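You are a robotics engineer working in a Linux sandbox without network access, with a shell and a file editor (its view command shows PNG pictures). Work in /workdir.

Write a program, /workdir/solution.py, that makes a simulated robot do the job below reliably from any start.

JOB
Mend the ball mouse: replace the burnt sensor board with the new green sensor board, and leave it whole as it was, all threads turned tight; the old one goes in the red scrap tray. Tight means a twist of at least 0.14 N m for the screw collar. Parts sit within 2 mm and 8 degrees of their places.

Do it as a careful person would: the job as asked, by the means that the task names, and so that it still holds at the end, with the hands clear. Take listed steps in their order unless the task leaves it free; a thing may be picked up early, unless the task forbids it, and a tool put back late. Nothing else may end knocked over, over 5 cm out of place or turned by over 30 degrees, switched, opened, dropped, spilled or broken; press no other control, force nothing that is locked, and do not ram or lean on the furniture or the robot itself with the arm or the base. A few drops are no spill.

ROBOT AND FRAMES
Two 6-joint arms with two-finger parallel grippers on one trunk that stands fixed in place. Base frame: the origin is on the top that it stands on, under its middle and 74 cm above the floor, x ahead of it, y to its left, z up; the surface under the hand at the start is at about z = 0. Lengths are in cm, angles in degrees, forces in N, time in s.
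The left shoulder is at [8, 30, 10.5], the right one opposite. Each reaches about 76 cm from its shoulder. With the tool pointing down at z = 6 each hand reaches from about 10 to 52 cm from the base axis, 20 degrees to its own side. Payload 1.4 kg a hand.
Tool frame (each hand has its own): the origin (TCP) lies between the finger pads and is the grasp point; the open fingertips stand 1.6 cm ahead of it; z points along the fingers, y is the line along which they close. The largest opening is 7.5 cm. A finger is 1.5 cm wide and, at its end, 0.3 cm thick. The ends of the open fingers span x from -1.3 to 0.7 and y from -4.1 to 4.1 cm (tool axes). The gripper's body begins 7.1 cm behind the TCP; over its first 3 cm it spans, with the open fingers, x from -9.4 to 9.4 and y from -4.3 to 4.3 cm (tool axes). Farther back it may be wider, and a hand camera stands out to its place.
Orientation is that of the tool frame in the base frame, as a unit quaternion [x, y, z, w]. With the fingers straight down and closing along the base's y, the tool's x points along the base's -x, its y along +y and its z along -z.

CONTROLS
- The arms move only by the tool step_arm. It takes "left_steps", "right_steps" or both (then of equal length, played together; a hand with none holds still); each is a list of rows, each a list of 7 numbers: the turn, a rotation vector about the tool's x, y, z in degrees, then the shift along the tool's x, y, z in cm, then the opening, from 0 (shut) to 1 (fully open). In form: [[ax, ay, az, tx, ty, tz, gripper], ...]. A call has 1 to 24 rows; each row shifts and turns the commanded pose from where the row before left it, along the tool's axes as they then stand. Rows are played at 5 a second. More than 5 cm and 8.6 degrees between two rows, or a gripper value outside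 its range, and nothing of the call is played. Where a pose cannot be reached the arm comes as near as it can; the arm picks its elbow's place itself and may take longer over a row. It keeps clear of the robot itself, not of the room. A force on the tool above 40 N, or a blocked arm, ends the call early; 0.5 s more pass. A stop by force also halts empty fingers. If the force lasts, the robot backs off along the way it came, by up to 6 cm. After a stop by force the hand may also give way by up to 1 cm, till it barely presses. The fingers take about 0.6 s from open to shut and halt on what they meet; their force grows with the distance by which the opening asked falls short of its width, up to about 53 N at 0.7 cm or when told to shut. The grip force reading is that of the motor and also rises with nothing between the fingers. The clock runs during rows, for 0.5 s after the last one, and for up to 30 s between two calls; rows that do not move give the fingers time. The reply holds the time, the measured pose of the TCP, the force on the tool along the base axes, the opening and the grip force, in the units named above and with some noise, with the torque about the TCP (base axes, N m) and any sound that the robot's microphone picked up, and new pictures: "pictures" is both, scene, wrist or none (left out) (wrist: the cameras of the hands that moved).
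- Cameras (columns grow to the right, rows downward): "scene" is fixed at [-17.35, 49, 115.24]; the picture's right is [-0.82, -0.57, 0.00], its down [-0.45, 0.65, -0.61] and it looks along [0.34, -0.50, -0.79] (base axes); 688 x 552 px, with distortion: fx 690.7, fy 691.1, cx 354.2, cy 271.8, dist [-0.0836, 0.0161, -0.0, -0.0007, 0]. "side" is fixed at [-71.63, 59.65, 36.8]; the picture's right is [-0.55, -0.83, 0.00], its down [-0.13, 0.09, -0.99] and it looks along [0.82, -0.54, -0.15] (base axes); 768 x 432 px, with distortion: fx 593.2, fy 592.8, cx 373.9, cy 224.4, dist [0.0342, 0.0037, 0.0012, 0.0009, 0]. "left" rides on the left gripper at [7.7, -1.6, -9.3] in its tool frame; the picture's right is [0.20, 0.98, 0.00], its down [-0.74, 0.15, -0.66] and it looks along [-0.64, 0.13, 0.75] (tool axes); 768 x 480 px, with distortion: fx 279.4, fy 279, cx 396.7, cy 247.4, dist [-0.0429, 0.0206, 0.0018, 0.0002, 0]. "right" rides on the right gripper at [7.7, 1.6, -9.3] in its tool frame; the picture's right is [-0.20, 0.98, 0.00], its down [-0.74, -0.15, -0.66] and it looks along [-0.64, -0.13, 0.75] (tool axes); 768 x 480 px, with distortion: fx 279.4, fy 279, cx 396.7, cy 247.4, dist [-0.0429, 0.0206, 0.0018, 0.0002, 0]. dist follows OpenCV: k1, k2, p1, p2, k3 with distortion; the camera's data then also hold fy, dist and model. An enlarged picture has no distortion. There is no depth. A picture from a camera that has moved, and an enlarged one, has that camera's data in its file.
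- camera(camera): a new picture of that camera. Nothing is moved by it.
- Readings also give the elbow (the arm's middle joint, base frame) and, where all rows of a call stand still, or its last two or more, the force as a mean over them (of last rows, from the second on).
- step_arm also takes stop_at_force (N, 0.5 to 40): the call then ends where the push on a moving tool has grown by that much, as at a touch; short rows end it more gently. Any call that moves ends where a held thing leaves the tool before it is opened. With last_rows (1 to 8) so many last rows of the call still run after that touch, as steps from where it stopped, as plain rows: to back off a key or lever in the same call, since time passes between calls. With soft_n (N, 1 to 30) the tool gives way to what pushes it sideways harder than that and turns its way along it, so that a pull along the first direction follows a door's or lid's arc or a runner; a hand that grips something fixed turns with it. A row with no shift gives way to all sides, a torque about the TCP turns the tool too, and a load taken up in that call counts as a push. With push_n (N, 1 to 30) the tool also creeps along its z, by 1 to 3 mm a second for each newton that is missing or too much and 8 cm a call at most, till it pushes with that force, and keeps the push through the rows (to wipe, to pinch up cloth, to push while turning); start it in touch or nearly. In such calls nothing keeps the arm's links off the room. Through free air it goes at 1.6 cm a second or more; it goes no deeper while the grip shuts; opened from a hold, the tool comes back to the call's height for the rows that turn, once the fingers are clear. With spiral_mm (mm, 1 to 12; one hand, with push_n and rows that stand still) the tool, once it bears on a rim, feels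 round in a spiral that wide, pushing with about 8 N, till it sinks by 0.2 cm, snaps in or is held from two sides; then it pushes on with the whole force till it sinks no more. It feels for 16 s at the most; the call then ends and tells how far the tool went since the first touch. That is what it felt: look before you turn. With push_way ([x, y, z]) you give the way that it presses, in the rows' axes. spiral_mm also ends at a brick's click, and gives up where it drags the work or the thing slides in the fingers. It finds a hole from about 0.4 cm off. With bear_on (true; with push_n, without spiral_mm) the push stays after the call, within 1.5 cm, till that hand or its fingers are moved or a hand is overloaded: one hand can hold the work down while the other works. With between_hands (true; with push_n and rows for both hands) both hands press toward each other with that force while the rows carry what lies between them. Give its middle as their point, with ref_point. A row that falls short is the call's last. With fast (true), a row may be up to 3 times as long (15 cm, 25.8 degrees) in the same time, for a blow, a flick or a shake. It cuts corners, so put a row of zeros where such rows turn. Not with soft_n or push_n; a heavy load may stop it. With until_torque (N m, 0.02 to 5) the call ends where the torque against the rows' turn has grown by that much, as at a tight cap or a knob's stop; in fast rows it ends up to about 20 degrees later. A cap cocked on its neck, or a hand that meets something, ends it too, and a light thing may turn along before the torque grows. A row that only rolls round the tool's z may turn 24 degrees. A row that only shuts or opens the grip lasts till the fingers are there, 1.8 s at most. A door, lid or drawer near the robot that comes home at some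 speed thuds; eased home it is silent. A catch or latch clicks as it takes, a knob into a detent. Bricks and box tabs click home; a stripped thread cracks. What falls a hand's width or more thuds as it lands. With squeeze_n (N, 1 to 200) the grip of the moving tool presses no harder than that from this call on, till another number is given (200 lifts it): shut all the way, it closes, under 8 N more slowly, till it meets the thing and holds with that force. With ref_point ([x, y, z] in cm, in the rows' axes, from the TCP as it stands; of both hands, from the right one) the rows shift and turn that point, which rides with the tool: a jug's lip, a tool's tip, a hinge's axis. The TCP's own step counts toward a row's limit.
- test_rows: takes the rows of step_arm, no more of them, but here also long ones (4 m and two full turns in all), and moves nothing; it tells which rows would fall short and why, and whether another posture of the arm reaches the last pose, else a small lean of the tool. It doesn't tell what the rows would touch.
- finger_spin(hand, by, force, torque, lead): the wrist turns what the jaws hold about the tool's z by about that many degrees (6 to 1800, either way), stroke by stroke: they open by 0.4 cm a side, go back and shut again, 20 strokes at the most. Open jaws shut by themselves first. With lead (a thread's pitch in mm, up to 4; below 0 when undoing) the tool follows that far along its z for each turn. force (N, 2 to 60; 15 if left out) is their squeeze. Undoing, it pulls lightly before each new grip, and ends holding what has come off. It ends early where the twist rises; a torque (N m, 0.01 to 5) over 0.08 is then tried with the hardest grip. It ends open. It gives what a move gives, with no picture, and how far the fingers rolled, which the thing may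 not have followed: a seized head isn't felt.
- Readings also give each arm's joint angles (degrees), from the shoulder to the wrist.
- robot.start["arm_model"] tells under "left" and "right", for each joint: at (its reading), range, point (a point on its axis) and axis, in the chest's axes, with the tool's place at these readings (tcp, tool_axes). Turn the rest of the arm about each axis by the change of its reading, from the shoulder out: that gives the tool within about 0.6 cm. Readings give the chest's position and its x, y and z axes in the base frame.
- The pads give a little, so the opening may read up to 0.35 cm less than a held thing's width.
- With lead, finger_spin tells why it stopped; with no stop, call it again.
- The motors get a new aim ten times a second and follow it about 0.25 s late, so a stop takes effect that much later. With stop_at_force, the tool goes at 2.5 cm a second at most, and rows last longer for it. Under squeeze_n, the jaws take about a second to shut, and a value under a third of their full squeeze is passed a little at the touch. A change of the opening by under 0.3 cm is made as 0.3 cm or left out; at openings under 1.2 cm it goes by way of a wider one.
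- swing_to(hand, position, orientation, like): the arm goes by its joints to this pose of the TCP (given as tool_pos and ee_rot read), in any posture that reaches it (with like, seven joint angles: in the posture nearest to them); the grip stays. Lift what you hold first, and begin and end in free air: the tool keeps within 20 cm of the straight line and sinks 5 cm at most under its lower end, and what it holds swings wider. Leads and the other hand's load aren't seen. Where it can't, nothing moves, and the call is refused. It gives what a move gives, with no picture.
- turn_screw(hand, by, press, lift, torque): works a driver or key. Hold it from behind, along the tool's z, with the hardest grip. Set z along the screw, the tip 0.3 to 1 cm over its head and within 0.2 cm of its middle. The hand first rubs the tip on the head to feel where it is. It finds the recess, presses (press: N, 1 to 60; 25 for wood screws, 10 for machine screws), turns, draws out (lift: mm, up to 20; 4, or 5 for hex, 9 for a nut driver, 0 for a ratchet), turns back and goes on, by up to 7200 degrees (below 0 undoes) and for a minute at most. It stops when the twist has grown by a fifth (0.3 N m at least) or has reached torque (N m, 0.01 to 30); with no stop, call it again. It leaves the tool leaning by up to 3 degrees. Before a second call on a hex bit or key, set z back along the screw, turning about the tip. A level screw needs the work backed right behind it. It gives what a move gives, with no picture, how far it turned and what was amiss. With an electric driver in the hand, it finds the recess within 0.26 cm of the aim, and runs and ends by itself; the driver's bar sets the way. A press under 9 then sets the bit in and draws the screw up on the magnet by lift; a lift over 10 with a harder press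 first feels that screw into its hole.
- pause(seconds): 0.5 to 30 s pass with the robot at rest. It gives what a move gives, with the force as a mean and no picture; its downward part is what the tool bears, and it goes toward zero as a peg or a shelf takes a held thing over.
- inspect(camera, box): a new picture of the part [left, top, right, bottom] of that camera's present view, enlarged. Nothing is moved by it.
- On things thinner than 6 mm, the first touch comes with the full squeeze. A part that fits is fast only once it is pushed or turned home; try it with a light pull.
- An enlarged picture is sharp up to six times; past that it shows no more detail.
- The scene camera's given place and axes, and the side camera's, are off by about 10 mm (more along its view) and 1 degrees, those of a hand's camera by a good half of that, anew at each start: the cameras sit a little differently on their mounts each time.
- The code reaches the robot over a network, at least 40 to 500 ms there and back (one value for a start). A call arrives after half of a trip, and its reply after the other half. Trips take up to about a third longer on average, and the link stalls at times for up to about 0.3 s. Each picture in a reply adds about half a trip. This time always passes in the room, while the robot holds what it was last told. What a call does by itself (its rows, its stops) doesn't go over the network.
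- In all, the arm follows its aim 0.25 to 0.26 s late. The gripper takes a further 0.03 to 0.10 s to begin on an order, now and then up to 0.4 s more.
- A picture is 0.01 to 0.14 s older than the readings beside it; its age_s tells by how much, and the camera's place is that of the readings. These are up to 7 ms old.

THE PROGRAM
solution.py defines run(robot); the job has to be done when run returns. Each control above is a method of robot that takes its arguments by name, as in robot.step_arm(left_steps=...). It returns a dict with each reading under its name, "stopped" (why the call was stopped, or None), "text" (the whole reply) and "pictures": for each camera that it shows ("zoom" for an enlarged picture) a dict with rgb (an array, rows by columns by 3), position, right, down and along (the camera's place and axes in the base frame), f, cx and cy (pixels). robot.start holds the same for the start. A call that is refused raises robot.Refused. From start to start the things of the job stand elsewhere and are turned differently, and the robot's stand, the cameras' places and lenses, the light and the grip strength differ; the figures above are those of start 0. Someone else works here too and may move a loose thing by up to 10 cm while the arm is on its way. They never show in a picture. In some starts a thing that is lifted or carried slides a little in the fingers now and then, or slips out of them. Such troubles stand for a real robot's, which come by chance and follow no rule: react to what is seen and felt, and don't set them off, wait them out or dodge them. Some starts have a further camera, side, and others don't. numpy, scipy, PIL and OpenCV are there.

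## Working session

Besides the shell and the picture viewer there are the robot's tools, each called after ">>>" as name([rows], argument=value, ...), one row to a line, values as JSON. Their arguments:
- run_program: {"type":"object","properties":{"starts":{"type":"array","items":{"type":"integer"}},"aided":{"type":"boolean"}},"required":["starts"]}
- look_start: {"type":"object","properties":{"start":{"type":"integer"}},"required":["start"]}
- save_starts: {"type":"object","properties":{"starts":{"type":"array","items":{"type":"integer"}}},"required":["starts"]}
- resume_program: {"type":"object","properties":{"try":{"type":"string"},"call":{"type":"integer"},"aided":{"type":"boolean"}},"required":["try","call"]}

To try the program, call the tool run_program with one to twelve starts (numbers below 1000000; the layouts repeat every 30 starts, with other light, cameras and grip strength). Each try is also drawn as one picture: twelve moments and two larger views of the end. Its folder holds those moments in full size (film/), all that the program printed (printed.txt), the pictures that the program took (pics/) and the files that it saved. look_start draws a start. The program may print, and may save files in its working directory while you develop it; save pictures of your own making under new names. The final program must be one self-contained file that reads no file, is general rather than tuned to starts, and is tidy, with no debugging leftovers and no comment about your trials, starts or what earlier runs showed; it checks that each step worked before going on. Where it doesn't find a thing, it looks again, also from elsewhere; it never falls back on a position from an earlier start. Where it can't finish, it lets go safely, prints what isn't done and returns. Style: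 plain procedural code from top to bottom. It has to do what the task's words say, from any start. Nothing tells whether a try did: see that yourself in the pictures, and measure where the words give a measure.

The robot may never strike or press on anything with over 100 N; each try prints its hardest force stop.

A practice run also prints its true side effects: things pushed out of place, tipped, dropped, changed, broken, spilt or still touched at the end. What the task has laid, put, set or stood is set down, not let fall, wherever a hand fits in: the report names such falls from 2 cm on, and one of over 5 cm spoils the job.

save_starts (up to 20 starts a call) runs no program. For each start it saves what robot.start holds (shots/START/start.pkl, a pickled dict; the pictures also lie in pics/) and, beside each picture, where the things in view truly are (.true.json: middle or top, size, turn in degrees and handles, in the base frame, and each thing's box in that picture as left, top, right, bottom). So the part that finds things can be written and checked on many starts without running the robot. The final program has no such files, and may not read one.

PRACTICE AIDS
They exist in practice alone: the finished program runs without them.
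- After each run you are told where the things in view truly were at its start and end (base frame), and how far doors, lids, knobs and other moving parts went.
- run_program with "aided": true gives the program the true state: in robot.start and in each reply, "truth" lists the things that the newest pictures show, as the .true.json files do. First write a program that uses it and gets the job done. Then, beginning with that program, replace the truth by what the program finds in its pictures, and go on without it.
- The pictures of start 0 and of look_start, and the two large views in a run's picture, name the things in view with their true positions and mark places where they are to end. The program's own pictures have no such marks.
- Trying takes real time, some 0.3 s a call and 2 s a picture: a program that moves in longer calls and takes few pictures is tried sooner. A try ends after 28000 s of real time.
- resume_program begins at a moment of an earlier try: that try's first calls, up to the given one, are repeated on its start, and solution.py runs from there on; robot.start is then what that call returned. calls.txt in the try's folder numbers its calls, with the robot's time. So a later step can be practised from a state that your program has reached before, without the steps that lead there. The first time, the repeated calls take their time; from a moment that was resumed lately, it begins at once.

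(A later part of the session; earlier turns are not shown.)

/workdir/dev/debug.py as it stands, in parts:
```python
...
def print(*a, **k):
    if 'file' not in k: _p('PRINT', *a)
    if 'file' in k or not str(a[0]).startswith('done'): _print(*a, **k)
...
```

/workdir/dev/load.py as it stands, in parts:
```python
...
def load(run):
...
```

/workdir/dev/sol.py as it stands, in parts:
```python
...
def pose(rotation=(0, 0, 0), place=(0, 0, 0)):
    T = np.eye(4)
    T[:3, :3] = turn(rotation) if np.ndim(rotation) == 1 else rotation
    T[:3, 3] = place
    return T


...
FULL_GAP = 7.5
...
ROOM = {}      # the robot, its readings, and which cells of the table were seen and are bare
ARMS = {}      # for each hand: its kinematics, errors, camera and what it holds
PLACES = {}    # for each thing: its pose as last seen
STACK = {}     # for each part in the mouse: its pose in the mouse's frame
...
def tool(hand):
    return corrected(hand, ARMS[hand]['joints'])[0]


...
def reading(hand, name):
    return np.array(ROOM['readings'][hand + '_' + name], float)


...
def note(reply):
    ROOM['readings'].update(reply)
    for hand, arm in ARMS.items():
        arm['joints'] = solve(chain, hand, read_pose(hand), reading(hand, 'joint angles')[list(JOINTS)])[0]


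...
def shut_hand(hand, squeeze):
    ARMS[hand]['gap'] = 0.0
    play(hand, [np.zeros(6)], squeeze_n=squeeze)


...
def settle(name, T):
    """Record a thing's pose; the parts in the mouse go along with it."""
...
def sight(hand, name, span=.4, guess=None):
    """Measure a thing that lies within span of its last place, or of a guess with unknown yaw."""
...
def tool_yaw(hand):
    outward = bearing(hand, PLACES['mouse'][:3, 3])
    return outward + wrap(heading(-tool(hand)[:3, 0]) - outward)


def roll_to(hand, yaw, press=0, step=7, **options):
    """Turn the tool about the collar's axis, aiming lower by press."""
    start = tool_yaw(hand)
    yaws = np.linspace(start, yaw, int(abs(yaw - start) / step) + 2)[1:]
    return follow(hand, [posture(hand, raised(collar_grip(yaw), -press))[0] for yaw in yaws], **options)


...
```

```bash
cd /workdir && cat dev/p3.py
```

```text
# ---------------------------------------------------------------- picking and placing

def grasp_of(name, yaw, tilt):
    """The part's pose in the tool frame when it is gripped at this yaw and tilt."""
    axes = downward(yaw, tilt)
    tip = THINGS[name]['tip'] + .6 * np.sin(np.radians(tilt))
    return inverse(pose(axes, [0, 0, tip] - axes @ FINGERTIP))


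def stack_top(without=None):
    return max([PIN_TOP] + [seat[2, 3] + THINGS[name]['height'] for name, seat in STACK.items() if name != without])


def headroom(name, where):
    """How far a part has to rise to come clear of the place where it rests."""
    if where == 'mouse':
        return stack_top(name) - THINGS[name]['seat'] + .7
    return 1.5 if where == 'table' else THINGS[where]['height'] + 1


def awkwardness(hand, name, where, T):
    """A cost for holding a part with the tool at T: for nearness to joint limits and to other things."""
    slack = min(posture(hand, raised(T, height))[1] for height in (0, headroom(name, where)))
    if slack < 3:
        return np.inf
    skip = [name, where] + (list(STACK) if where == 'mouse' else [])
    points = apply(T, gripper_points(min(THINGS[name]['width'] + PLAY, FULL_GAP)))
    room = clearance(points[points[:, 2] > T[2, 3]], obstacles(skip)).min()
    return max(0, 4 - room) ** 2 / 4 + max(0, 15 - slack) / 10 + np.hypot(T[0, 3] - 6, T[1, 3] - 30 * SIDE[hand]) / 10


def free_spot(hand, name, near, margin):
    """A place on the bare table, if possible with this margin round the part, and close to near."""
    reach = np.hypot(*(CELLS[:, :2] - [6, 30 * SIDE[hand]]).T)
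    spots = CELLS[ROOM['bare'] & (reach > 19) & (reach < 37) & (CELLS[:, 0] > 13) & (CELLS[:, 0] < 38)]
    unseen = CELLS[~ROOM['seen'] & ~ROOM['bare'], :2]
    things = np.vstack([obstacles([name]), np.c_[unseen, np.tile([-4, 99], (len(unseen), 1))]])
    room = clearance(spots, things) - THINGS[name]['radius']
    if not (room > 2).any():
        return None
    return spots[np.argmax(np.minimum(room, margin) - .06 * np.linalg.norm(spots - near, axis=1))]


def anchor(where):
    return PLACES.get(where, np.eye(4))


def best_berth(hand, name, where, grasp, onward=None):
    """The cost and the pose, in the frame of its destination, at which to put a part down."""
    if where != 'table':
        place = (0, 0, {'mouse': THINGS[name]['seat'], 'tray': .4, 'ring': .1}[where])
    else:
        place = free_spot(hand, name, PLACES[onward or 'mouse'][:3, 3], 3.5 if onward else 6)
    if place is None:
        return np.inf, None
    yaws = {0: 0, 180: 3} if where == 'mouse' and THINGS[name]['keyed'] else dict.fromkeys(range(0, 360, 30), 0)
    berths = [(pose((0, 0, yaw), place), cost) for yaw, cost in yaws.items()]
    return min(((cost + awkwardness(hand, name, where, anchor(where) @ berth @ inverse(grasp)), berth)
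                for berth, cost in berths), key=lambda option: option[0])


def choose_grasp(name, where):
    """The hand and grasp that suit both taking the part and putting it at its destination."""
    source = 'mouse' if name in STACK else 'table'
    yaws = range(0, 360, 180 if THINGS[name]['keyed'] else 30)
    options = []
    for hand in ARMS:
        for tilt in (0,) if name == 'collar' else (0, 10, 20):
            cost, grasp = min(((awkwardness(hand, name, source, PLACES[name] @ inverse(grasp)), grasp)
                               for grasp in (grasp_of(name, yaw, tilt) for yaw in yaws)),
                              key=lambda option: option[0])
            if cost < np.inf:
                onward = min(best_berth(hand, name, where, grasp)[0], 100)
                options.append((cost + onward + tilt / 10 + ARMS[hand]['away'] / 2, hand, grasp))
    if not options:
        raise Stuck('the %s is out of reach' % name)
    return min(options, key=lambda option: option[0])[1:]


def locate(hand, name, span):
    """Measure a thing where it should be; if it has gone, find it and begin the step again."""
    target = 'mouse' if name in STACK else name
    if not sight(hand, target, span) and not sight(hand, target, span + 1.5):
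        move(hand, raised(tool(hand), 3))
        search(hand, target)
        raise Retry('the %s was not at its place' % target)
    if name in STACK and name != 'ball':
        sight(hand, name)


def held_offset(hand, berth):
    """The held part's place, reckoned from a berth in the mouse."""
    return (inverse(PLACES['mouse'] @ berth) @ tool(hand) @ ARMS[hand]['grasp'])[:3, 3]


def lift_out(hand, name):
    """Draw the gripped part straight up out of the mouse."""
    arm, berth = ARMS[hand], STACK.pop(name)
    top = headroom(name, 'mouse') + THINGS[name]['seat'] - berth[2, 3]
    for height in np.linspace(0, top, int(top) + 2)[1:]:
        sight(hand, 'mouse')
        move(hand, PLACES['mouse'] @ raised(berth, height) @ inverse(arm['grasp']))
        if height < 1.2:
            move(hand, PLACES['mouse'] @ raised(berth, height) @ inverse(arm['grasp']))
            if sight(hand, 'mouse') and held_offset(hand, berth)[2] < height / 3:
                touch_down(hand, 1.5)
                let_go(hand)
                STACK[name] = berth
                raise Retry('the %s did not come off' % name)


def pick(hand, name, grasp):
    thing, arm = THINGS[name], ARMS[hand]
    top = stack_top() - PLACES[name][2, 3] if name in STACK else thing['height']
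    clear = top - thing['tip']

    def aim(height):
        return raised(PLACES[name], height) @ inverse(grasp)

    open_hand(hand, thing['width'] + PLAY)
    travel(hand, aim(clear + 3))
    locate(hand, name, 2.5)
    move(hand, aim(clear + .8), within=.25)
    locate(hand, name, .6)
    for _ in range(4):
        move(hand, aim(0), within=.08)
        locate(hand, name, .4)
        if (np.abs(difference(aim(0), tool(hand))[3:]) < np.multiply(thing['height'] ** .5, [.13, .1, .08])).all():
            break
    shut_hand(hand, thing['squeeze'])
    if abs(reading(hand, 'finger_gap') - thing['width'] + .1) > .35:
        open_hand(hand, thing['width'] + PLAY)
        move(hand, raised(tool(hand), clear + 3))
        search(hand, name)
        raise Retry('the grip missed the %s' % name)
    arm.update(holds=name, grasp=grasp)
    sight_held(hand)
    if name in STACK:
        lift_out(hand, name)
    else:
        move(hand, raised(tool(hand), 2))


def touch_down(hand, farthest):
    """Lower the held part until the arm lags behind its orders, then ease off."""
    start, ordered = tool(hand), 0
    while ordered < farthest:
        here = tool(hand)
        move(hand, raised(start, here[2, 3] - start[2, 3] - .2))
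        ordered += .2
        lag = ordered - (start[2, 3] - tool(hand)[2, 3])
        if lag > .5:
            move(hand, raised(tool(hand), lag - .2))
            return


def let_go(hand):
    name = ARMS[hand]['holds']
    PLACES[name] = tool(hand) @ ARMS[hand]['grasp']
    open_hand(hand, THINGS[name]['width'] + PLAY)


def insert(hand, name, berth):
    """Lower the held part into the mouse by sight, centring it anew above each ledge it has to pass."""
    thing, arm = THINGS[name], ARMS[hand]

    def aim(height):
        return PLACES['mouse'] @ raised(berth, height) @ inverse(arm['grasp'])

    move(hand, aim(thing['ledges'][0] + .6), within=.15)
    sight_held(hand)
    lag, waits = 0, 0
    for _ in range(45):
        locate(hand, 'mouse', .4)
        x, y, z = held_offset(hand, berth)
        ledge = next((ledge for ledge in thing['ledges'] if z > ledge - .08), None)
        if z < .06 or lag > .6:
            sight_held(hand)
            z = held_offset(hand, berth)[2]
            if z < thing['home']:
                move(hand, raised(tool(hand), max(0, lag - .2)))
                return
            move(hand, aim(z + .5), within=.15)
            lag, waits = 0, 0
            continue
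        if ledge is None:
            height = max(z - .4, -.15)
        elif z > ledge + .45 or np.hypot(x, y) > .04 + .008 * waits and z > ledge + .08:
            height, waits = max(z - .8, ledge + .22), waits + 1
        else:
            height, waits = z - .35, 0
        move(hand, aim(height))
        lag = max(0, lag + held_offset(hand, berth)[2] - height - .04) if height < z - .1 else lag
    raise Retry('the %s does not go in' % name)


def arrived(name, where):
    """Whether a part, as last measured, lies where it should."""
    thing = THINGS[name]
    T = inverse(anchor(where)) @ PLACES[name]
    x, y, z = T[:3, 3]
    if where == 'table':
        return clearance(np.array([[x, y, 0]]), columns([name]))[0] > thing['radius'] + 1.5
    if where == 'tray':
        return abs(x) < 4 and abs(y) < 3 and z < 1.2
    if name == 'ball':
        return np.hypot(x, y) < .6 and abs(z - thing['seat'] * (where == 'mouse')) < .8
    return (np.hypot(x, y) < .19 and abs(z - thing['seat']) < thing['home'] and lean(T) < 4
            and not (thing['keyed'] and abs(wrap(heading(T[:, 0]), 180)) > 7))


def place(hand, name, where, onward=None):
    """Put the held part at its destination, let go, and look where it lies."""
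    thing, arm = THINGS[name], ARMS[hand]
    sight_held(hand)
    cost, berth = best_berth(hand, name, where, arm['grasp'], onward)
    if cost == np.inf and where == 'table':
        raise Stuck('there is no room for the %s' % name)
    if cost == np.inf:
        place(hand, name, 'table', where)
        raise Retry('the %s needs another grip' % name)

    def aim(height):
        return anchor(where) @ raised(berth, height) @ inverse(arm['grasp'])

    travel(hand, aim(headroom(name, where) + 1.3))
    if where == 'table':
        chart(overview(hand), berth[:2, 3])
        if clearance(berth[None, :3, 3], obstacles([name]))[0] < thing['radius'] + .5:
            raise Retry('the place for the %s is taken' % name)
    else:
        locate(hand, where, 2.5)
        move(hand, aim(headroom(name, where) + .5), within=.3)
        locate(hand, where, .6)
    sight_held(hand)
    if where == 'mouse' and thing['ledges']:
        insert(hand, name, berth)
    else:
        move(hand, aim(.9 if where == 'table' else .5), within=.12)
        touch_down(hand, 2.6)
    let_go(hand)
    if where == 'mouse':
        STACK[name] = berth
    rise = stack_top() - thing['seat'] if where == 'mouse' else thing['height']
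    move(hand, raised(tool(hand), rise - thing['tip'] + 1))
    if where != 'table':
        locate(hand, where, .6)
    if not sight(hand, name, .8):
        search(hand, name)


def transfer(name, where):
    """Take a part to the mouse, the tray, the ring or a free place on the table."""
    hand = next((hand for hand in ARMS if ARMS[hand]['holds'] == name), None)
    if hand and lost(hand):
        let_go(hand)
        move(hand, raised(tool(hand), 4))
        search(hand, name)
        hand = None
    if not hand and arrived(name, where):
        return
    if not hand:
        if name == 'collar' and name in STACK and STACK[name][2, 3] < THINGS[name]['seat'] + THINGS[name]['home']:
            unscrew()
        hand, grasp = choose_grasp(name, where)
        pick(hand, name, grasp)
    place(hand, name, where)
    if not arrived(name, where):
        raise Retry('the %s is not in its place' % name)


# ---------------------------------------------------------------- the screw collar

def collar_grip(yaw):
    """The tool's pose round the collar, at a yaw of the base frame."""
    mouse = PLACES['mouse']
    collar = mouse @ pose((0, 0, yaw - heading(mouse[:, 0])), (0, 0, THINGS['collar']['seat'] + .2))
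    return collar @ inverse(grasp_of('collar', 0, 0))


def collar_sweep():
    """The hand that turns the collar, and the widest range of yaws that is free for it."""
    hand = 'left' if PLACES['mouse'][1, 3] > 0 else 'right'
    things = obstacles(['mouse', *STACK])
    best, run = [], []
    for yaw in bearing(hand, PLACES['mouse'][:3, 3]) + np.arange(-95, 96, 10):
        T = collar_grip(yaw)
        free = posture(hand, T)[1] > 3 and clearance(apply(T, gripper_points(FULL_GAP)), things).min() > -1
        run = run + [yaw] if free else []
        best = max(best, run, key=len)
    if len(best) < 5:
        raise Stuck('there is no room to turn the collar')
    return hand, best[0], best[-1]


def tool_yaw(hand):
    outward = bearing(hand, PLACES['mouse'][:3, 3])
    return outward + wrap(heading(-tool(hand)[:3, 0]) - outward)


def roll_to(hand, yaw, press=0, step=7, **options):
    """Turn the tool about the collar's axis, aiming lower by press."""
    start = tool_yaw(hand)
    yaws = np.linspace(start, yaw, int(abs(yaw - start) / step) + 2)[1:]
    return follow(hand, [posture(hand, raised(collar_grip(yaw), -press))[0] for yaw in yaws], **options)


def straddle_collar(hand, yaw):
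    """Bring the open fingers round the collar at this yaw; give the collar's height over its seat."""
    if np.linalg.norm(tool(hand)[:3, 3] - collar_grip(yaw)[:3, 3]) > .8:
        open_hand(hand, FULL_GAP)
        travel(hand, raised(collar_grip(yaw), 7.5))
        locate(hand, 'mouse', 2.5)
        move(hand, raised(collar_grip(yaw), 5.5), within=.25)
        locate(hand, 'mouse', .6)
        move(hand, collar_grip(yaw))
    else:
        roll_to(hand, yaw)
    locate(hand, 'mouse', .6)
    move(hand, collar_grip(yaw), within=.1)
    locate(hand, 'collar', .4)
    return STACK['collar'][2, 3] - THINGS['collar']['seat']


def unscrew():
    """Turn the collar back, stroke by stroke, until it is up and half a turn raises it no more."""
    turned, earlier = 0, []
    while turned < 2200:
        hand, low, high = collar_sweep()
        height = straddle_collar(hand, low)
        if height > .25 and any(turned - angle > 160 and height - then < .04 for angle, then in earlier):
            move(hand, raised(tool(hand), 6))
            return
        earlier.append((turned, height))
        shut_hand(hand, THINGS['collar']['squeeze'])
        roll_to(hand, high, press=-.1)
        open_hand(hand, FULL_GAP)
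        turned += high - low
    raise Stuck('the collar does not come loose')


def tighten(hand, low, limit):
    """Creep on with the gripped collar until the twist reaches the limit or the wrist runs out."""
    for _ in range(int((tool_yaw(hand) - low) / 2)):
        play(hand, [[0, 0, 2, 0, 0, 0]] + [np.zeros(6)] * 3)
        if reading(hand, 'ft_torque')[2] > limit:
            return True
    return False


def screw_on():
    """Screw the collar down until it is tight on its seat."""
    transfer('collar', 'mouse')
    turned, drags, tight = 0, [], False
    while not tight:
        hand, low, high = collar_sweep()
        height = straddle_collar(hand, high)
        if turned > 2200:
            break
        shut_hand(hand, THINGS['collar']['squeeze'])
        if not roll_to(hand, low, press=.5, step=7 if height > .15 else 4, until_torque=.12):
            drags.append(reading(hand, 'ft_torque')[2])
        tight = tighten(hand, low, TIGHT + np.clip(min(drags, default=.05), 0, .15))
        open_hand(hand, FULL_GAP)
        turned += high - low
    height = straddle_collar(hand, tool_yaw(hand))
    if not tight or height > .12:
        persist(transfer, 'collar', 'table')
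        raise Retry('the collar did not run down onto its seat')
    move(hand, raised(tool(hand), 7))


# ---------------------------------------------------------------- the job

def begin(robot):
    start = robot.start
    ROOM.update(robot=robot, readings={}, stands=[], seen=np.zeros(len(CELLS), bool), bare=np.zeros(len(CELLS), bool))
    for hand in SIDE:
        model = start['arm_model'][hand]
        axes, points, zero, limits = (np.array(model[key], float)[list(JOINTS)]
                                      for key in ('axis', 'point', 'at', 'range'))
        u, _, v = np.linalg.svd(np.transpose(model['tool_axes']))
        ARMS[hand] = {
            'chest': pose(np.transpose(start['chest axes']), start['chest position']),
            'axes': axes / np.linalg.norm(axes, axis=1)[:, None], 'points': points, 'zero': zero,
            'limits': limits.T, 'tool': pose(u @ v, model['tcp']),
            'errors': np.zeros(17), 'landmark': None, 'learnt at': zero,
            'doubt': np.diag([1.5] * 3 + [2] * 3 + [.7] * 5 + [.3] * 3 + [1] * 3) ** 2,
            'lens': start['pictures'][hand], 'calibrated': 0, 'gap': FULL_GAP, 'holds': None, 'away': True}
    note(start)
    for hand, arm in ARMS.items():
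        arm['mount'] = arm['read mount'] = inverse(read_pose(hand)) @ camera_pose(start['pictures'][hand])


def persist(step, *arguments):
    """Carry out a step, beginning it again after a mishap."""
    for _ in range(8):
        try:
            return step(*arguments)
        except Retry as trouble:
            print('once more:', trouble)
    raise Stuck('a step failed again and again')


def stand_down(hand):
    """Set down whatever the hand still holds, and take the hand away."""
    arm = ARMS[hand]
    if arm['holds'] and not lost(hand):
        try:
            place(hand, arm['holds'], 'table')
        except (Retry, Stuck):
            if arm['holds'] and not lost(hand):
                touch_down(hand, 20)
    if arm['gap'] == 0:
        open_hand(hand, reading(hand, 'finger_gap') + PLAY)
    if not arm['away']:
        withdraw(hand)


def run(robot):
    steps = [('find the parts', survey),
             ('take the collar off', transfer, 'collar', 'table'),
             ('put the ball on its ring', transfer, 'ball', 'ring'),
             ('take the cup off', transfer, 'cup', 'table'),
             ('take the lens off', transfer, 'lens', 'table'),
             ('put the burnt board in the tray', transfer, 'burnt board', 'tray'),
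             ('fit the green board', transfer, 'green board', 'mouse'),
             ('fit the lens', transfer, 'lens', 'mouse'),
             ('fit the cup', transfer, 'cup', 'mouse'),
             ('put the ball back', transfer, 'ball', 'mouse'),
             ('screw the collar tight', screw_on)]
    begin(robot)
    try:
        while steps:
            persist(*steps[0][1:])
            print('done:', steps.pop(0)[0])
    except (Stuck, robot.Refused) as trouble:
        print('stopped: %s; not done: %s' % (trouble, ', '.join(step[0] for step in steps)))
    for hand in sorted(ARMS, key=lambda hand: ARMS[hand]['away']):
        try:
            persist(stand_down, hand)
        except (Stuck, robot.Refused) as trouble:
            print('the %s hand is not clear: %s' % (hand, trouble))
```

```bash
cd /workdir && cat dev/debug.py dev/mk.sh dev/x1.py dev/load.py; ls runs
```

```text
# ======== development wrapper (never part of the final file)
import pickle as _pk, traceback as _tb, time as _tm
np.set_printoptions(precision=2, suppress=True, linewidth=200)
_D = dict(n=0, pic=0, log=open('dbg.txt', 'w'), fits=[])
def _p(*a):
    print('[%d %.0fs]' % (_D['n'], ROOM['readings'].get('time', 0)), *a, file=_D['log'], flush=True)
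class _Robot:
    def __init__(s, r): s.r = r; s.start = r.start; s.Refused = r.Refused
    def __getattr__(s, k):
        f = getattr(s.r, k)
        def g(**kw):
            _D['n'] += 1; r = f(**kw)
            if r.get('stopped'): _p('STOPPED', r['stopped'])
            ex = [l for l in r['text'].split('\n') if l and not l.startswith(('left', 'right', 'chest', 'time'))]
            if k == 'step_arm' and ex: _p('TEXT', ex)
            return r
        return g
_fit = fit
def fit(picture, thing, T, screens, spread):
    T1, q = _fit(picture, thing, T, screens, spread)
    name = next((n for n, t in THINGS.items() if t['edges'] is thing['edges']), 'fingers')
    _D['fits'].append((_D['n'], name, T, T1, q, {k: v for k, v in picture.items() if k not in ('rgb', 'soft')}, [(at, m, solid.astype(np.float16)) for solid, at, m in screens[:4]], {n: T.copy() for n, T in PLACES.items()}))
    _D['q'] = q
    try:
        P, N, W = edge_points(picture, thing, T1, screens); uv = project(picture, apply(T1, P)); off, g = nearest_edges(picture, uv, N, W, 3)
        im = (255 * (picture['rgb'] / 255.) ** .7).astype(np.uint8)
        for u, ok in zip(uv, (np.abs(off) < 1.5) & (g > .026)):
            cv2.circle(im, tuple((u * 16).round().astype(int)), 20, (0, 255, 0) if ok else (255, 0, 255), -1, cv2.LINE_AA, 4)
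        cv2.imwrite('f%04d_%s_%02d.jpg' % (_D['n'], name.split()[0], q * 99), im[..., ::-1], [cv2.IMWRITE_JPEG_QUALITY, 80])
    except Exception: pass
    return T1, q
def _pz(T): return '%s yaw %.1f lean %.1f' % (T[:3, 3], heading(T[:, 0]), lean(T))
def _wrap(name, after):
    f = globals()[name]
    def g(*a, **k):
        r = f(*a, **k); after(r, *a, **k); return r
    globals()[name] = g
_wrap('sight', lambda r, h, n, span=.4, guess=None: _p('sight', h, n, span, r, 'q %.2f' % _D.get('q', 0), (_pz(STACK[n]) + ' in mouse' if n in STACK else _pz(PLACES[n])) if r else ''))
_wrap('sight_held', lambda r, h: _p('held', ARMS[h]['holds'], r, 'q %.2f' % _D['q'], ARMS[h]['grasp'][:3, 3], 'up', ARMS[h]['grasp'][:2, 2] * 57.3, 'gap', reading(h, 'finger_gap')))
_wrap('calibrate', lambda r, h: _p('calibrate', h, 'q %.2f' % _D['q'], ARMS[h]['mount'][:3, 3], ARMS[h]['read mount'][:3, 3]))
_wrap('choose_grasp', lambda r, n, w: _p('GRASP', n, w, r[0], 'tilt %.0f' % (180 - lean(r[1])), 'yaw %.0f' % heading(-(PLACES[n] @ inverse(r[1]))[:3, 0])))
_wrap('held_offset', lambda r, h, b: _p('  offset', r, 'F', reading(h, 'force')))
_wrap('let_go', lambda r, h: _p('let go', _pz(tool(h) @ ARMS[h]['grasp'])))
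_wrap('straddle_collar', lambda r, h, y: _p('COLLAR %.3f yaw %.0f mouse yaw %.1f' % (r, y, heading(PLACES['mouse'][:, 0]))))
_wrap('tighten', lambda r, h, l, t: _p('TIGHTEN', r, 'limit %.2f' % t, 'yaw %.1f' % tool_yaw(h), reading(h, 'ft_torque')))
_wrap('roll_to', lambda r, h, y, **k: k and _p('rolled', r, 'to %.1f' % tool_yaw(h), reading(h, 'ft_torque'), reading(h, 'force')))
_wrap('collar_sweep', lambda r: _p('sweep', r))
_wrap('search', lambda r, h, n: _p('SEARCHED', n, _pz(PLACES[n]), n in STACK))
_wrap('touch_down', lambda r, h, f: _p('touched', _pz(tool(h) @ ARMS[h]['grasp']), 'F', reading(h, 'force')))
_wrap('travel', lambda r, h, g: _p('travel', h, tool(h)[:3, 3], 'goal', g[:3, 3]))
_wrap('shut_hand', lambda r, h, s: _p('shut', reading(h, 'finger_gap'), reading(h, 'gripper_force'), 'F', reading(h, 'force')))
def _map():
    im = np.zeros((50, 105, 3), np.uint8); im[ROOM['seen'].reshape(50, 105)] = (0, 0, 255); im[ROOM['bare'].reshape(50, 105)] = (120, 170, 200)
    im = cv2.resize(im, None, fx=6, fy=6, interpolation=cv2.INTER_NEAREST)
    for x, y, r, t in columns(): cv2.circle(im, (int((y + 52.5) * 6), int((x - 7.5) * 6)), int(r * 6), (255, 255, 255), 1)
    cv2.imwrite('map%04d.png' % _D['n'], im[::-1, ::-1])
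def _snap(tag):
    _pk.dump((ARMS, PLACES, STACK, {k: v for k, v in ROOM.items() if k in ('seen', 'bare', 'stands')}), open('state%04d_%s.pkl' % (_D['n'], tag.replace(' ', '')), 'wb'))
_wrap('survey', lambda r: (_map(), _p('errors', *[a['errors'] for a in ARMS.values()])))
_wrap('transfer', lambda r, n, w: (_p('DONE', n, w), _snap(n + '_' + w)))
_print = print
def print(*a, **k):
    if 'file' not in k: _p('PRINT', *a)
    if 'file' in k or not str(a[0]).startswith('done'): _print(*a, **k)
_run = run
def run(robot):
    t = _tm.time()
    try: _run(_Robot(robot))
    except Exception: print(_tb.format_exc()[-900:])
    _map(); _p('errors', *[a['errors'] for a in ARMS.values()]); print('real time %.0f cpu %.0f' % (_tm.time() - t, _tm.process_time()))
    _pk.dump(_D['fits'], open('fits.pkl', 'wb'))
#!/bin/bash
cd /workdir; if [ "$1" = final ]; then cat dev/p1.py dev/p2.py dev/p3.py > solution.py; else cat dev/p1.py dev/p2.py dev/p3.py dev/debug.py $1 > solution.py; fi; cat dev/p1.py dev/p2.py dev/p3.py > dev/sol.py; python -c "
import sys,time; sys.path.insert(0,'dev'); t=time.time(); import sol; print('ok',round(time.time()-t,2))"; wc -l dev/sol.py

def restore(robot, path):
    a, p, s, r = _pk.load(open(path, 'rb'))
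    ARMS.update(a); PLACES.update(p); STACK.update(s); ROOM.update(r); ROOM.update(robot=robot, readings={})
    note(robot.start)

def _run(robot):
    restore(robot, '/workdir/runs/015_start23/state0556_collar_mouse.pkl')
    h = 'left'; ARMS[h]['gap'] = 0.0
    y0 = tool_yaw(h)
    roll_to(h, y0 - 118, press=.5)
    cmd = 0
    def log(tag):
        t = ROOM['readings']['text']
        extra = [l for l in t.split('\n') if not l.startswith(('left', 'right', 'chest', 'time'))]
        print(tag, cmd, 'yaw %.1f' % (tool_yaw(h) - y0), 'tq', reading(h, 'ft_torque'), 'F', reading(h, 'force'), 'gap', reading(h, 'finger_gap'), extra)
    for i in range(40):
        play(h, [[0, 0, 2, 0, 0, 0]] + [np.zeros(6)] * 3); cmd += 2
        log('')
        if i % 8 == 7:
            sight(h, 'mouse', 1); print('   mouse yaw %.1f' % heading(PLACES['mouse'][:, 0]), PLACES['mouse'][:3, 3])
import pickle, glob, json, numpy as np, sys, cv2
from PIL import Image
sys.path.insert(0,'/workdir/dev')
np.set_printoptions(precision=2, suppress=True, linewidth=200)
def load(run):
    d=glob.glob('/workdir/runs/%s*/'%run)[0]
    fits=pickle.load(open(d+'fits.pkl','rb'))
    metas=[(f,json.load(open(f))) for f in sorted(glob.glob(d+'pics/*_zoom.json'))]
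    out=[]
    for n,name,T0,T1,q,meta,screens,places in fits:
        best=min(metas,key=lambda m: np.abs(np.array(m[1]['position'])-meta['position']).sum()+abs(m[1]['f']-meta['f'])+abs(m[1]['cx']-meta['cx'])+abs(m[1]['cy']-meta['cy'])+abs(m[1].get('age_s',0)-meta.get('age_s',0)))
        out.append(dict(n=n,name=name,T0=T0,T1=T1,q=q,meta=meta,screens=[(s.astype(float),at,m) for at,m,s in screens],places=places,file=best[0].replace('.json','.png')))
    return out
def pic(f):
    p=dict(f['meta']); p['rgb']=np.array(Image.open(f['file']).convert('RGB')); return p
def overlay(p,thing,T,screens,out,S):
    P,N,W=S.edge_points(p,thing,T,screens); uv=S.project(p,S.apply(T,P)); off,g=S.nearest_edges(p,uv,N,W,3)
    im=(255*(p['rgb']/255.)**.7).astype(np.uint8)
    for u,ok in zip(uv,(np.abs(off)<1.5)&(g>.026)):
        cv2.circle(im,tuple((u*16).round().astype(int)),20,(0,255,0) if ok else (255,0,255),-1,cv2.LINE_AA,4)
    Image.fromarray(im).save(out)
003_start23
004_start4
005_start4
006_start23
007_start20
008_start17
009_start23
010_start23
011_start23
012_start23
013_start23
013_start4
014_start23
015_start23
016_start23
017_start30
017_start34
017_start41
017_start50
```

```bash
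cd /workdir && grep -E "COLLAR|rolled|STOPPED|sweep|PRINT|TEXT" runs/017_start34/dbg.txt | head -50 | cut -c1-220; echo; grep -nE "PRINT|SEARCHED|DONE" runs/017_start50/dbg.txt | cut -c1-200
```

```text
[26 22s] PRINT done: find the parts
[26 22s] sweep ('left', np.float64(-143.0379599623968), np.float64(46.9620400376032))
[37 33s] COLLAR 0.013 yaw -143 mouse yaw 89.0
[40 42s] rolled None to 46.0 [-0.06 -0.06 -0.07] [ 1.4 -0.8  1.9]
[41 44s] sweep ('left', np.float64(-142.33925303975997), np.float64(47.66074696024005))
[51 55s] COLLAR 0.116 yaw -142 mouse yaw 88.8
[54 64s] rolled None to 46.4 [-0.58 -0.36 -0.07] [ 2.4 -0.4 -0.6]
[55 65s] sweep ('left', np.float64(-142.2452293946213), np.float64(47.7547706053787))
[62 74s] COLLAR 0.220 yaw -142 mouse yaw 88.9
[65 83s] rolled None to 46.5 [-0.58 -0.49 -0.04] [ 1.2 -1.1 -1. ]
[66 84s] sweep ('left', np.float64(-142.32000355792226), np.float64(47.679996442077744))
[72 93s] COLLAR 0.276 yaw -142 mouse yaw 89.5
[75 102s] rolled None to 47.0 [-0.02 -0.1  -0.09] [ 1.3 -0.4  1.3]
[76 103s] sweep ('left', np.float64(-142.35484790997123), np.float64(47.64515209002878))
[82 111s] COLLAR 0.424 yaw -142 mouse yaw 90.3
[84 113s] STOPPED stopped in row 16 (left hand): the held thing left the tool; the commanded pose is now the measured one
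[84 113s] TEXT ['stopped in row 16 (left hand): the held thing left the tool; the commanded pose is now the measured one']
[84 117s] rolled stopped in row 16 (left hand): the held thing left the tool; the commanded pose is now the measured one to -40.0 [-0.03  0.    0.04] [-4.3  4.9 -3.2]
[85 118s] sweep ('left', np.float64(-142.39249499300254), np.float64(47.607505006997464))
[93 126s] PRINT once more: the mouse was not at its place
[93 126s] sweep ('left', np.float64(-143.0371200952087), np.float64(46.9628799047913))
[106 136s] COLLAR 0.444 yaw -143 mouse yaw 124.2
[109 146s] rolled None to 44.1 [ 0.09  0.15 -0.61] [-0.4  1.1 -0.3]
[110 146s] sweep ('right', np.float64(-46.703618029557695), np.float64(143.2963819704423))
[123 163s] COLLAR 0.399 yaw -47 mouse yaw 106.1
[178 206s] PRINT done: take the collar off
[219 246s] PRINT done: put the ball on its ring
[260 282s] PRINT done: take the cup off
[302 322s] PRINT done: take the lens off
[341 356s] PRINT done: put the burnt board in the tray
[384 396s] PRINT done: fit the green board
[428 432s] PRINT done: fit the lens
[481 477s] PRINT done: fit the cup
[514 507s] PRINT done: put the ball back
[571 555s] sweep ('right', np.float64(-43.88212119170653), np.float64(146.11787880829348))
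[588 573s] COLLAR 0.424 yaw 146 mouse yaw 104.6
[591 584s] rolled None to -43.1 [-0.12 -0.09  0.07] [2.1 3.2 3.7]
[592 585s] sweep ('right', np.float64(-43.86952022974345), np.float64(146.13047977025656))
[601 596s] COLLAR 0.313 yaw 146 mouse yaw 104.5
[604 606s] rolled None to -43.9 [-0.15  0.03  0.05] [3.  3.6 2.5]
[605 608s] sweep ('right', np.float64(-43.914659583630616), np.float64(146.08534041636938))
[612 617s] COLLAR 0.206 yaw 146 mouse yaw 104.6
[615 626s] rolled None to -43.2 [-0.09 -0.19  0.08] [3.5 4.6 2.9]
[616 627s] sweep ('right', np.float64(-43.862923181245286), np.float64(146.1370768187547))
[622 636s] COLLAR 0.108 yaw 146 mouse yaw 104.6
[625 643s] STOPPED stopped in row 14 (right hand): the torque grew by the amount asked; the commanded pose is now the measured one
[625 643s] TEXT ['stopped in row 14 (right hand): the torque grew by the amount asked; the commanded pose is now the measured one']
[625 648s] rolled stopped in row 14 (right hand): the torque grew by the amount asked; the commanded pose is now the measured one to 2.7 [-0.16  0.04 -0.15] [-1.7 -1.3  0.3]
[640 664s] COLLAR 0.011 yaw -14 mouse yaw 104.6
[641 666s] PRINT done: screw the collar tight

22:[27 20s] PRINT done: find the parts
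92:[161 183s] DONE collar table
93:[161 183s] PRINT done: take the collar off
114:[200 217s] DONE ball ring
115:[200 217s] PRINT done: put the ball on its ring
137:[249 270s] DONE cup table
138:[249 270s] PRINT done: take the cup off
159:[287 304s] DONE lens table
160:[287 304s] PRINT done: take the lens off
184:[329 334s] DONE burnt board tray
185:[329 334s] PRINT done: put the burnt board in the tray
218:[376 370s] DONE green board mouse
219:[376 370s] PRINT done: fit the green board
272:[455 429s] DONE lens mouse
273:[455 429s] PRINT done: fit the lens
313:[501 468s] DONE cup mouse
314:[501 468s] PRINT done: fit the cup
332:[544 509s] DONE ball mouse
333:[544 509s] PRINT done: put the ball back
339:[553 520s] SEARCHED collar [ 33.88 -25.13  -0.32] yaw -0.0 lean 1.4 False
340:[553 520s] PRINT once more: the collar was not at its place
406:[620 565s] DONE collar mouse
448:[683 664s] PRINT done: screw the collar tight
450:[684 668s] PRINT real time 908 cpu 30
```

```bash
cd /workdir && for s in 30 41 50; do echo == $s; grep -E "COLLAR|rolled|STOPPED|TIGHTEN" runs/017_start$s/dbg.txt | cut -c1-150; done
```

```text
== 30
[40 39s] COLLAR 0.019 yaw -54 mouse yaw 88.4
[43 48s] rolled None to 134.7 [ 0.04 -0.01 -0.11] [2.7 2.1 1.8]
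[53 60s] COLLAR 0.118 yaw -57 mouse yaw 89.4
[56 70s] rolled None to 133.2 [-0.25  0.45 -0.07] [4.3 3.3 0. ]
[66 82s] COLLAR 0.219 yaw -57 mouse yaw 89.4
[69 91s] rolled None to 132.8 [-0.4   0.37 -0.05] [-0.1  0.3 -0.9]
[76 100s] COLLAR 0.319 yaw -57 mouse yaw 89.4
[79 110s] rolled None to 132.0 [-0.01  0.04 -0.07] [0.2 1.  2. ]
[86 119s] COLLAR 0.405 yaw -57 mouse yaw 89.3
[89 128s] rolled None to 132.0 [-0.06 -0.01 -0.09] [2.6 3.4 1.6]
[98 140s] COLLAR 0.409 yaw -57 mouse yaw 89.4
[572 562s] COLLAR 0.407 yaw 131 mouse yaw 88.9
[575 575s] rolled None to -57.9 [ 0.17 -0.11  0.06] [3.8 1.1 1.7]
[575 575s] TIGHTEN False limit 0.34 yaw -57.9 [ 0.17 -0.11  0.06]
[582 584s] COLLAR 0.308 yaw 131 mouse yaw 88.9
[585 596s] rolled None to -58.5 [-0.09  0.2   0.1 ] [2.7 1.8 2.9]
[585 596s] TIGHTEN False limit 0.34 yaw -58.5 [-0.09  0.2   0.1 ]
[592 605s] COLLAR 0.201 yaw 131 mouse yaw 88.9
[595 617s] rolled None to -58.3 [-0.09 -0.32  0.08] [1.8 1.6 2.7]
[595 617s] TIGHTEN False limit 0.34 yaw -58.3 [-0.09 -0.32  0.08]
[602 626s] COLLAR 0.097 yaw 131 mouse yaw 89.0
[605 638s] STOPPED stopped in row 14 (right hand): the torque grew by the amount asked; the commanded pose is now the measured one
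[605 642s] rolled stopped in row 14 (right hand): the torque grew by the amount asked; the commanded pose is now the measured one to -14.5 [-0.03 -0.0
[611 651s] TIGHTEN True limit 0.34 yaw -23.4 [-0.09  0.1   0.45]
[622 659s] COLLAR 0.015 yaw -26 mouse yaw 88.5
== 41
[38 40s] COLLAR 0.002 yaw -146 mouse yaw 88.4
[41 50s] rolled None to 42.8 [-0.58 -0.46 -0.08] [ 0.  -0.8  0.5]
[49 61s] COLLAR 0.120 yaw -146 mouse yaw 91.2
[52 70s] rolled None to 43.6 [-0.48 -0.42 -0.07] [ 0.6 -0.5  0.3]
[67 90s] COLLAR 0.213 yaw -44 mouse yaw 92.3
[70 99s] rolled None to 146.2 [-0.7   0.51 -0.03] [5.  6.7 0.3]
[85 120s] COLLAR 0.332 yaw -144 mouse yaw 92.0
[88 130s] rolled None to 45.5 [-0.03  0.01 -0.04] [-2.9  1.6 -0.8]
[106 152s] COLLAR 0.398 yaw -44 mouse yaw 93.4
[109 162s] rolled None to 145.7 [-0.01  0.01  0.  ] [ 1.5  1.8 -0.2]
[122 180s] COLLAR 0.430 yaw -144 mouse yaw 92.4
[606 680s] COLLAR 0.416 yaw 44 mouse yaw 93.9
[609 692s] rolled None to -146.2 [0.7  0.54 0.12] [ 4.3 -5.8  3.3]
[609 692s] TIGHTEN False limit 0.40 yaw -146.2 [0.7  0.54 0.12]
[616 701s] COLLAR 0.291 yaw 45 mouse yaw 93.9
[619 714s] rolled None to -146.1 [0.8  0.63 0.09] [ 5.4 -7.   3.9]
[619 714s] TIGHTEN False limit 0.37 yaw -146.1 [0.8  0.63 0.09]
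[629 727s] COLLAR 0.198 yaw 45 mouse yaw 93.8
[632 738s] rolled None to -145.5 [0.28 0.33 0.07] [ 2.3 -3.5  3.8]
[632 738s] TIGHTEN False limit 0.35 yaw -145.5 [0.28 0.33 0.07]
[641 750s] COLLAR 0.099 yaw 45 mouse yaw 93.8
[644 762s] STOPPED stopped in row 14 (left hand): the torque grew by the amount asked; the commanded pose is now the measured one
[644 767s] rolled stopped in row 14 (left hand): the torque grew by the amount asked; the commanded pose is now the measured one to -100.4 [ 0.13  0.1
[652 779s] TIGHTEN True limit 0.35 yaw -112.8 [0.14 0.53 0.52]
[665 790s] COLLAR 0.003 yaw -115 mouse yaw 92.3
== 50
[41 35s] COLLAR 0.001 yaw -42 mouse yaw 90.4
[44 44s] rolled None to 147.8 [-0.67  0.53 -0.01] [2.8 2.1 0.5]
[51 52s] COLLAR 0.111 yaw -42 mouse yaw 90.8
[54 61s] rolled None to 148.1 [-0.79  0.59 -0.02] [5.1 6.6 2.3]
[62 71s] COLLAR 0.194 yaw -43 mouse yaw 91.0
[65 80s] rolled None to 147.6 [-0.69  0.56 -0.05] [2.2 3.3 2.2]
[77 94s] COLLAR 0.323 yaw -43 mouse yaw 91.2
[80 103s] rolled None to 146.9 [-0.04  0.01 -0.04] [1.8 4.3 1.9]
[87 112s] COLLAR 0.397 yaw -42 mouse yaw 91.0
[90 121s] rolled None to 147.3 [ 0.03  0.   -0.08] [-2.1 -3.2 -0.1]
[98 131s] COLLAR 0.403 yaw -43 mouse yaw 91.1
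[635 575s] COLLAR 0.435 yaw 147 mouse yaw 90.7
[638 586s] rolled None to -42.7 [-0.28 -0.05  0.03] [1.1 2.  2.1]
[638 586s] TIGHTEN False limit 0.31 yaw -42.7 [-0.28 -0.05  0.03]
[645 595s] COLLAR 0.303 yaw 147 mouse yaw 90.6
[648 607s] rolled None to -42.5 [-0.22 -0.05  0.08] [-0.2  2.5  2.8]
[648 607s] TIGHTEN False limit 0.31 yaw -42.5 [-0.22 -0.05  0.08]
[655 616s] COLLAR 0.195 yaw 147 mouse yaw 90.7
[658 626s] rolled None to -42.5 [-0.09  0.04  0.08] [2.3 2.6 2.1]
[658 626s] TIGHTEN False limit 0.31 yaw -42.5 [-0.09  0.04  0.08]
[666 636s] COLLAR 0.092 yaw 147 mouse yaw 90.7
[669 645s] STOPPED stopped in row 13 (right hand): the torque grew by the amount asked; the commanded pose is now the measured one
[669 650s] rolled stopped in row 13 (right hand): the torque grew by the amount asked; the commanded pose is now the measured one to 4.6 [-0.1   0.02 
[676 659s] TIGHTEN True limit 0.31 yaw -5.7 [-0.03  0.    0.5 ]
[682 662s] COLLAR 0.012 yaw -8 mouse yaw 90.2
```

```bash
cd /workdir && ls runs/017_start34 | grep -v jpg | head -30; sed -n 80,90p runs/017_start34/calls.txt | cut -c1-400; grep -nE "^\[(7[6-9]|8[0-9]|9[0-9]|10[0-9]|11[0-9]|12[0-9]) " runs/017_start34/dbg.txt | cut -c1-170
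```

```text
calls.txt
dbg.txt
film
film.png
fits.pkl
map0026.png
map0642.png
pics
printed.txt
solution.py
state0178_collar_table.pkl
state0219_ball_ring.pkl
state0260_cup_table.pkl
state0302_lens_table.pkl
state0341_burntboard_tray.pkl
state0384_greenboard_mouse.pkl
state0428_lens_mouse.pkl
state0481_cup_mouse.pkl
state0514_ball_mouse.pkl
state0571_collar_mouse.pkl
80 111.2 s step_arm
81 111.3 s inspect
82 111.6 s inspect
83 113.2 s step_arm
84 117.2 s step_arm
85 118.4 s step_arm
86 119.3 s step_arm
87 121.2 s step_arm
88 124.7 s step_arm
89 124.8 s inspect
90 125.2 s inspect
53:[76 103s] sweep ('left', np.float64(-142.35484790997123), np.float64(47.64515209002878))
54:[79 110s] sight left mouse 0.6 True q 1.00 [33.29  0.31 -0.02] yaw 90.2 lean 0.1
55:[81 111s] sight left mouse 0.4 True q 1.00 [33.3   0.31  0.  ] yaw 90.3 lean 0.1
56:[82 111s] sight left collar 0.4 True q 0.82 [ 0.04 -0.02  2.07] yaw 0.0 lean 0.2 in mouse
57:[82 111s] COLLAR 0.424 yaw -142 mouse yaw 90.3
58:[83 113s] shut 5.81 28.0 F [ 2.4 -3.5  0.9]
59:[84 113s] STOPPED stopped in row 16 (left hand): the held thing left the tool; the commanded pose is now the measured one
60:[84 113s] TEXT ['stopped in row 16 (left hand): the held thing left the tool; the commanded pose is now the measured one']
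61:[84 117s] rolled stopped in row 16 (left hand): the held thing left the tool; the commanded pose is now the measured one to -40.0 [-0.03  0.    0.04] [-4.3  4.9 -3.2]
62:[85 118s] sweep ('left', np.float64(-142.39249499300254), np.float64(47.607505006997464))
63:[88 125s] travel left [33.37  0.11 12.41] goal [33.22  0.25 12.3 ]
64:[89 125s] sight left mouse 2.5 False q 0.25 
65:[90 125s] sight left mouse 4.0 False q 0.19 
66:[93 126s] sight left mouse 2.5 True q 1.00 [32.94  0.04  0.02] yaw 123.1 lean 0.3
67:[93 126s] SEARCHED mouse [32.94  0.04  0.02] yaw 123.1 lean 0.3 False
68:[93 126s] PRINT once more: the mouse was not at its place
69:[93 126s] sweep ('left', np.float64(-143.0371200952087), np.float64(46.9628799047913))
70:[95 129s] travel left [32.88  0.14 12.65] goal [32.85 -0.04 12.32]
71:[96 129s] sight left mouse 2.5 True q 1.00 [32.69 -0.06 -0.01] yaw 124.0 lean 0.1
72:[99 132s] sight left mouse 0.6 True q 1.00 [32.69 -0.07 -0.01] yaw 124.1 lean 0.1
73:[101 134s] sight left mouse 0.6 True q 0.99 [32.65 -0.1  -0.01] yaw 124.3 lean 0.1
74:[105 136s] sight left mouse 0.4 True q 0.99 [32.61 -0.13 -0.01] yaw 124.2 lean 0.2
75:[106 136s] sight left collar 0.4 True q 0.77 [ 0.02 -0.1   2.09] yaw 0.0 lean 0.5 in mouse
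76:[106 136s] COLLAR 0.444 yaw -143 mouse yaw 124.2
77:[107 138s] shut 5.76 28.0 F [-1.4  3.8  0.3]
78:[109 146s] rolled None to 44.1 [ 0.09  0.15 -0.61] [-0.4  1.1 -0.3]
79:[110 146s] sweep ('right', np.float64(-46.703618029557695), np.float64(143.2963819704423))
80:[114 157s] travel right [32.65 -0.32 12.34] goal [32.67 -0.22 12.29]
81:[115 157s] sight right mouse 2.5 True q 1.00 [30.36 -0.28 -0.02] yaw 108.0 lean 0.1
82:[117 159s] sight right mouse 0.6 True q 1.00 [30.29 -0.02  0.  ] yaw 106.3 lean 0.0
83:[119 161s] sight right mouse 0.6 True q 1.00 [30.3  -0.04  0.  ] yaw 106.2 lean 0.2
84:[122 163s] sight right mouse 0.4 True q 0.99 [30.37 -0.06  0.02] yaw 106.1 lean 0.2
85:[123 163s] sight right collar 0.4 True q 0.84 [0.04 0.01 2.05] yaw 0.0 lean 0.6 in mouse
86:[123 163s] COLLAR 0.399 yaw -47 mouse yaw 106.1
87:[124 165s] GRASP collar table right tilt 0 yaw -44
88:[127 169s] travel right [30.36 -0.08 13.45] goal [30.41 -0.09 13.05]
89:[128 169s] sight right mouse 2.5 True q 1.00 [30.4  -0.02 -0.  ] yaw 106.2 lean 0.1
90:[129 169s] sight right collar 0.4 True q 0.85 [-0.01 -0.04  2.06] yaw 0.0 lean 0.4 in mouse
```

```bash
cd /workdir && sed -n 80,93p runs/017_start50/dbg.txt | cut -c1-170; sed -n 334,346p runs/017_start50/dbg.txt | cut -c1-170
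```

```text
[126 154s] sight right mouse 0.4 True q 0.98 [26.28 -3.77  0.02] yaw 90.6 lean 0.2
[128 155s] sight right mouse 0.4 True q 0.84 [26.31 -3.75  0.09] yaw 90.8 lean 2.4
[130 156s] sight right mouse 0.4 True q 0.97 [26.22 -3.69 -0.  ] yaw 90.6 lean 0.1
[132 157s] sight right mouse 0.4 True q 0.95 [26.27 -3.75  0.01] yaw 90.6 lean 0.1
[134 158s] sight right mouse 0.4 True q 0.98 [26.27 -3.75 -0.01] yaw 90.7 lean 0.1
[136 159s] sight right mouse 0.4 True q 0.99 [26.26 -3.75  0.01] yaw 90.7 lean 0.1
[138 160s] held collar True q 0.88 [0.01 0.   3.46] up [1.   0.02] gap 5.75
[141 167s] travel right [ 36.72 -31.24  14.35] goal [ 37.06 -31.04   6.26]
[143 167s] held collar True q 0.95 [-0.06 -0.    4.09] up [2.47 0.07] gap 5.75
[158 181s] touched [ 36.9  -30.98  -0.37] yaw -90.1 lean 0.3 F [ 0.6 -1.2  0.2]
[159 182s] let go [ 36.97 -30.96  -0.43] yaw -90.0 lean 0.2
[161 183s] sight right collar 0.8 True q 0.99 [ 36.87 -31.18  -0.43] yaw -90.1 lean 1.3
[161 183s] DONE collar table
[161 183s] PRINT done: take the collar off
[544 509s] GRASP collar mouse right tilt 0 yaw -30
[548 518s] travel right [ 36.75 -31.45   9.99] goal [ 36.97 -31.16  10.07]
[549 518s] sight right collar 2.5 False q 0.05 
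[550 518s] sight right collar 4.0 False q 0.15 
[553 520s] sight right collar 2.5 True q 1.00 [ 33.88 -25.13  -0.32] yaw -0.0 lean 1.4
[553 520s] SEARCHED collar [ 33.88 -25.13  -0.32] yaw -0.0 lean 1.4 False
[553 520s] PRINT once more: the collar was not at its place
[553 520s] GRASP collar mouse right tilt 0 yaw -30
[555 523s] travel right [ 34.01 -25.23  10.49] goal [ 33.98 -25.11  10.18]
[556 523s] sight right collar 2.5 True q 1.00 [ 34.1  -24.84  -0.19] yaw -0.0 lean 1.2
[558 524s] sight right collar 0.6 True q 0.98 [ 34.06 -24.8   -0.21] yaw -0.0 lean 1.2
[563 528s] sight right collar 0.4 True q 0.91 [ 34.04 -24.73  -0.21] yaw -0.0 lean 1.1
[564 529s] shut 5.75 26.1 F [-0.9 -0.6  0. ]
```

```bash
cd /workdir && cat > dev/x2.py <<'EOF'

def restore(robot, path):
    a, p, s, r = _pk.load(open(path, 'rb'))
    ARMS.update(a); PLACES.update(p); STACK.update(s); ROOM.update(r); ROOM.update(robot=robot, readings={})
    note(robot.start)

def truth(r):
    return [(t['name'], {k: v for k, v in t.items() if k not in ('name', 'box', 'size', 'handles')}) for t in r.get('truth', []) if 'collar' in t['name'] or 'mouse' in t['name'] or 'base' in t['name']]

def _run(robot):
    restore(robot, '/workdir/runs/017_start34/state0178_collar_table.pkl')
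    h = 'left'; ARMS[h]['gap'] = FULL_GAP
    STACK['collar'] = pose(place=(0, 0, 2.09))
    settle('mouse', pose((0, 0, 124.2), (32.61, -.13, 0)))
    sight(h, 'mouse', 1)
    print(truth(robot.camera(camera='scene')))
    shut_hand(h, 30)
    y0 = tool_yaw(h)
    for i in range(1, 13):
        roll_to(h, y0 + 4 * i, press=-.1)
        print('yaw %.1f' % (tool_yaw(h) - y0), 'tq', reading(h, 'ft_torque'), 'F', reading(h, 'force'), 'z', tool(h)[2, 3])
        if i % 4 == 0:
            print(truth(robot.camera(camera='scene')))
EOF
dev/mk.sh dev/x2.py
```

```text
ok 0.43
1259 dev/sol.py
```

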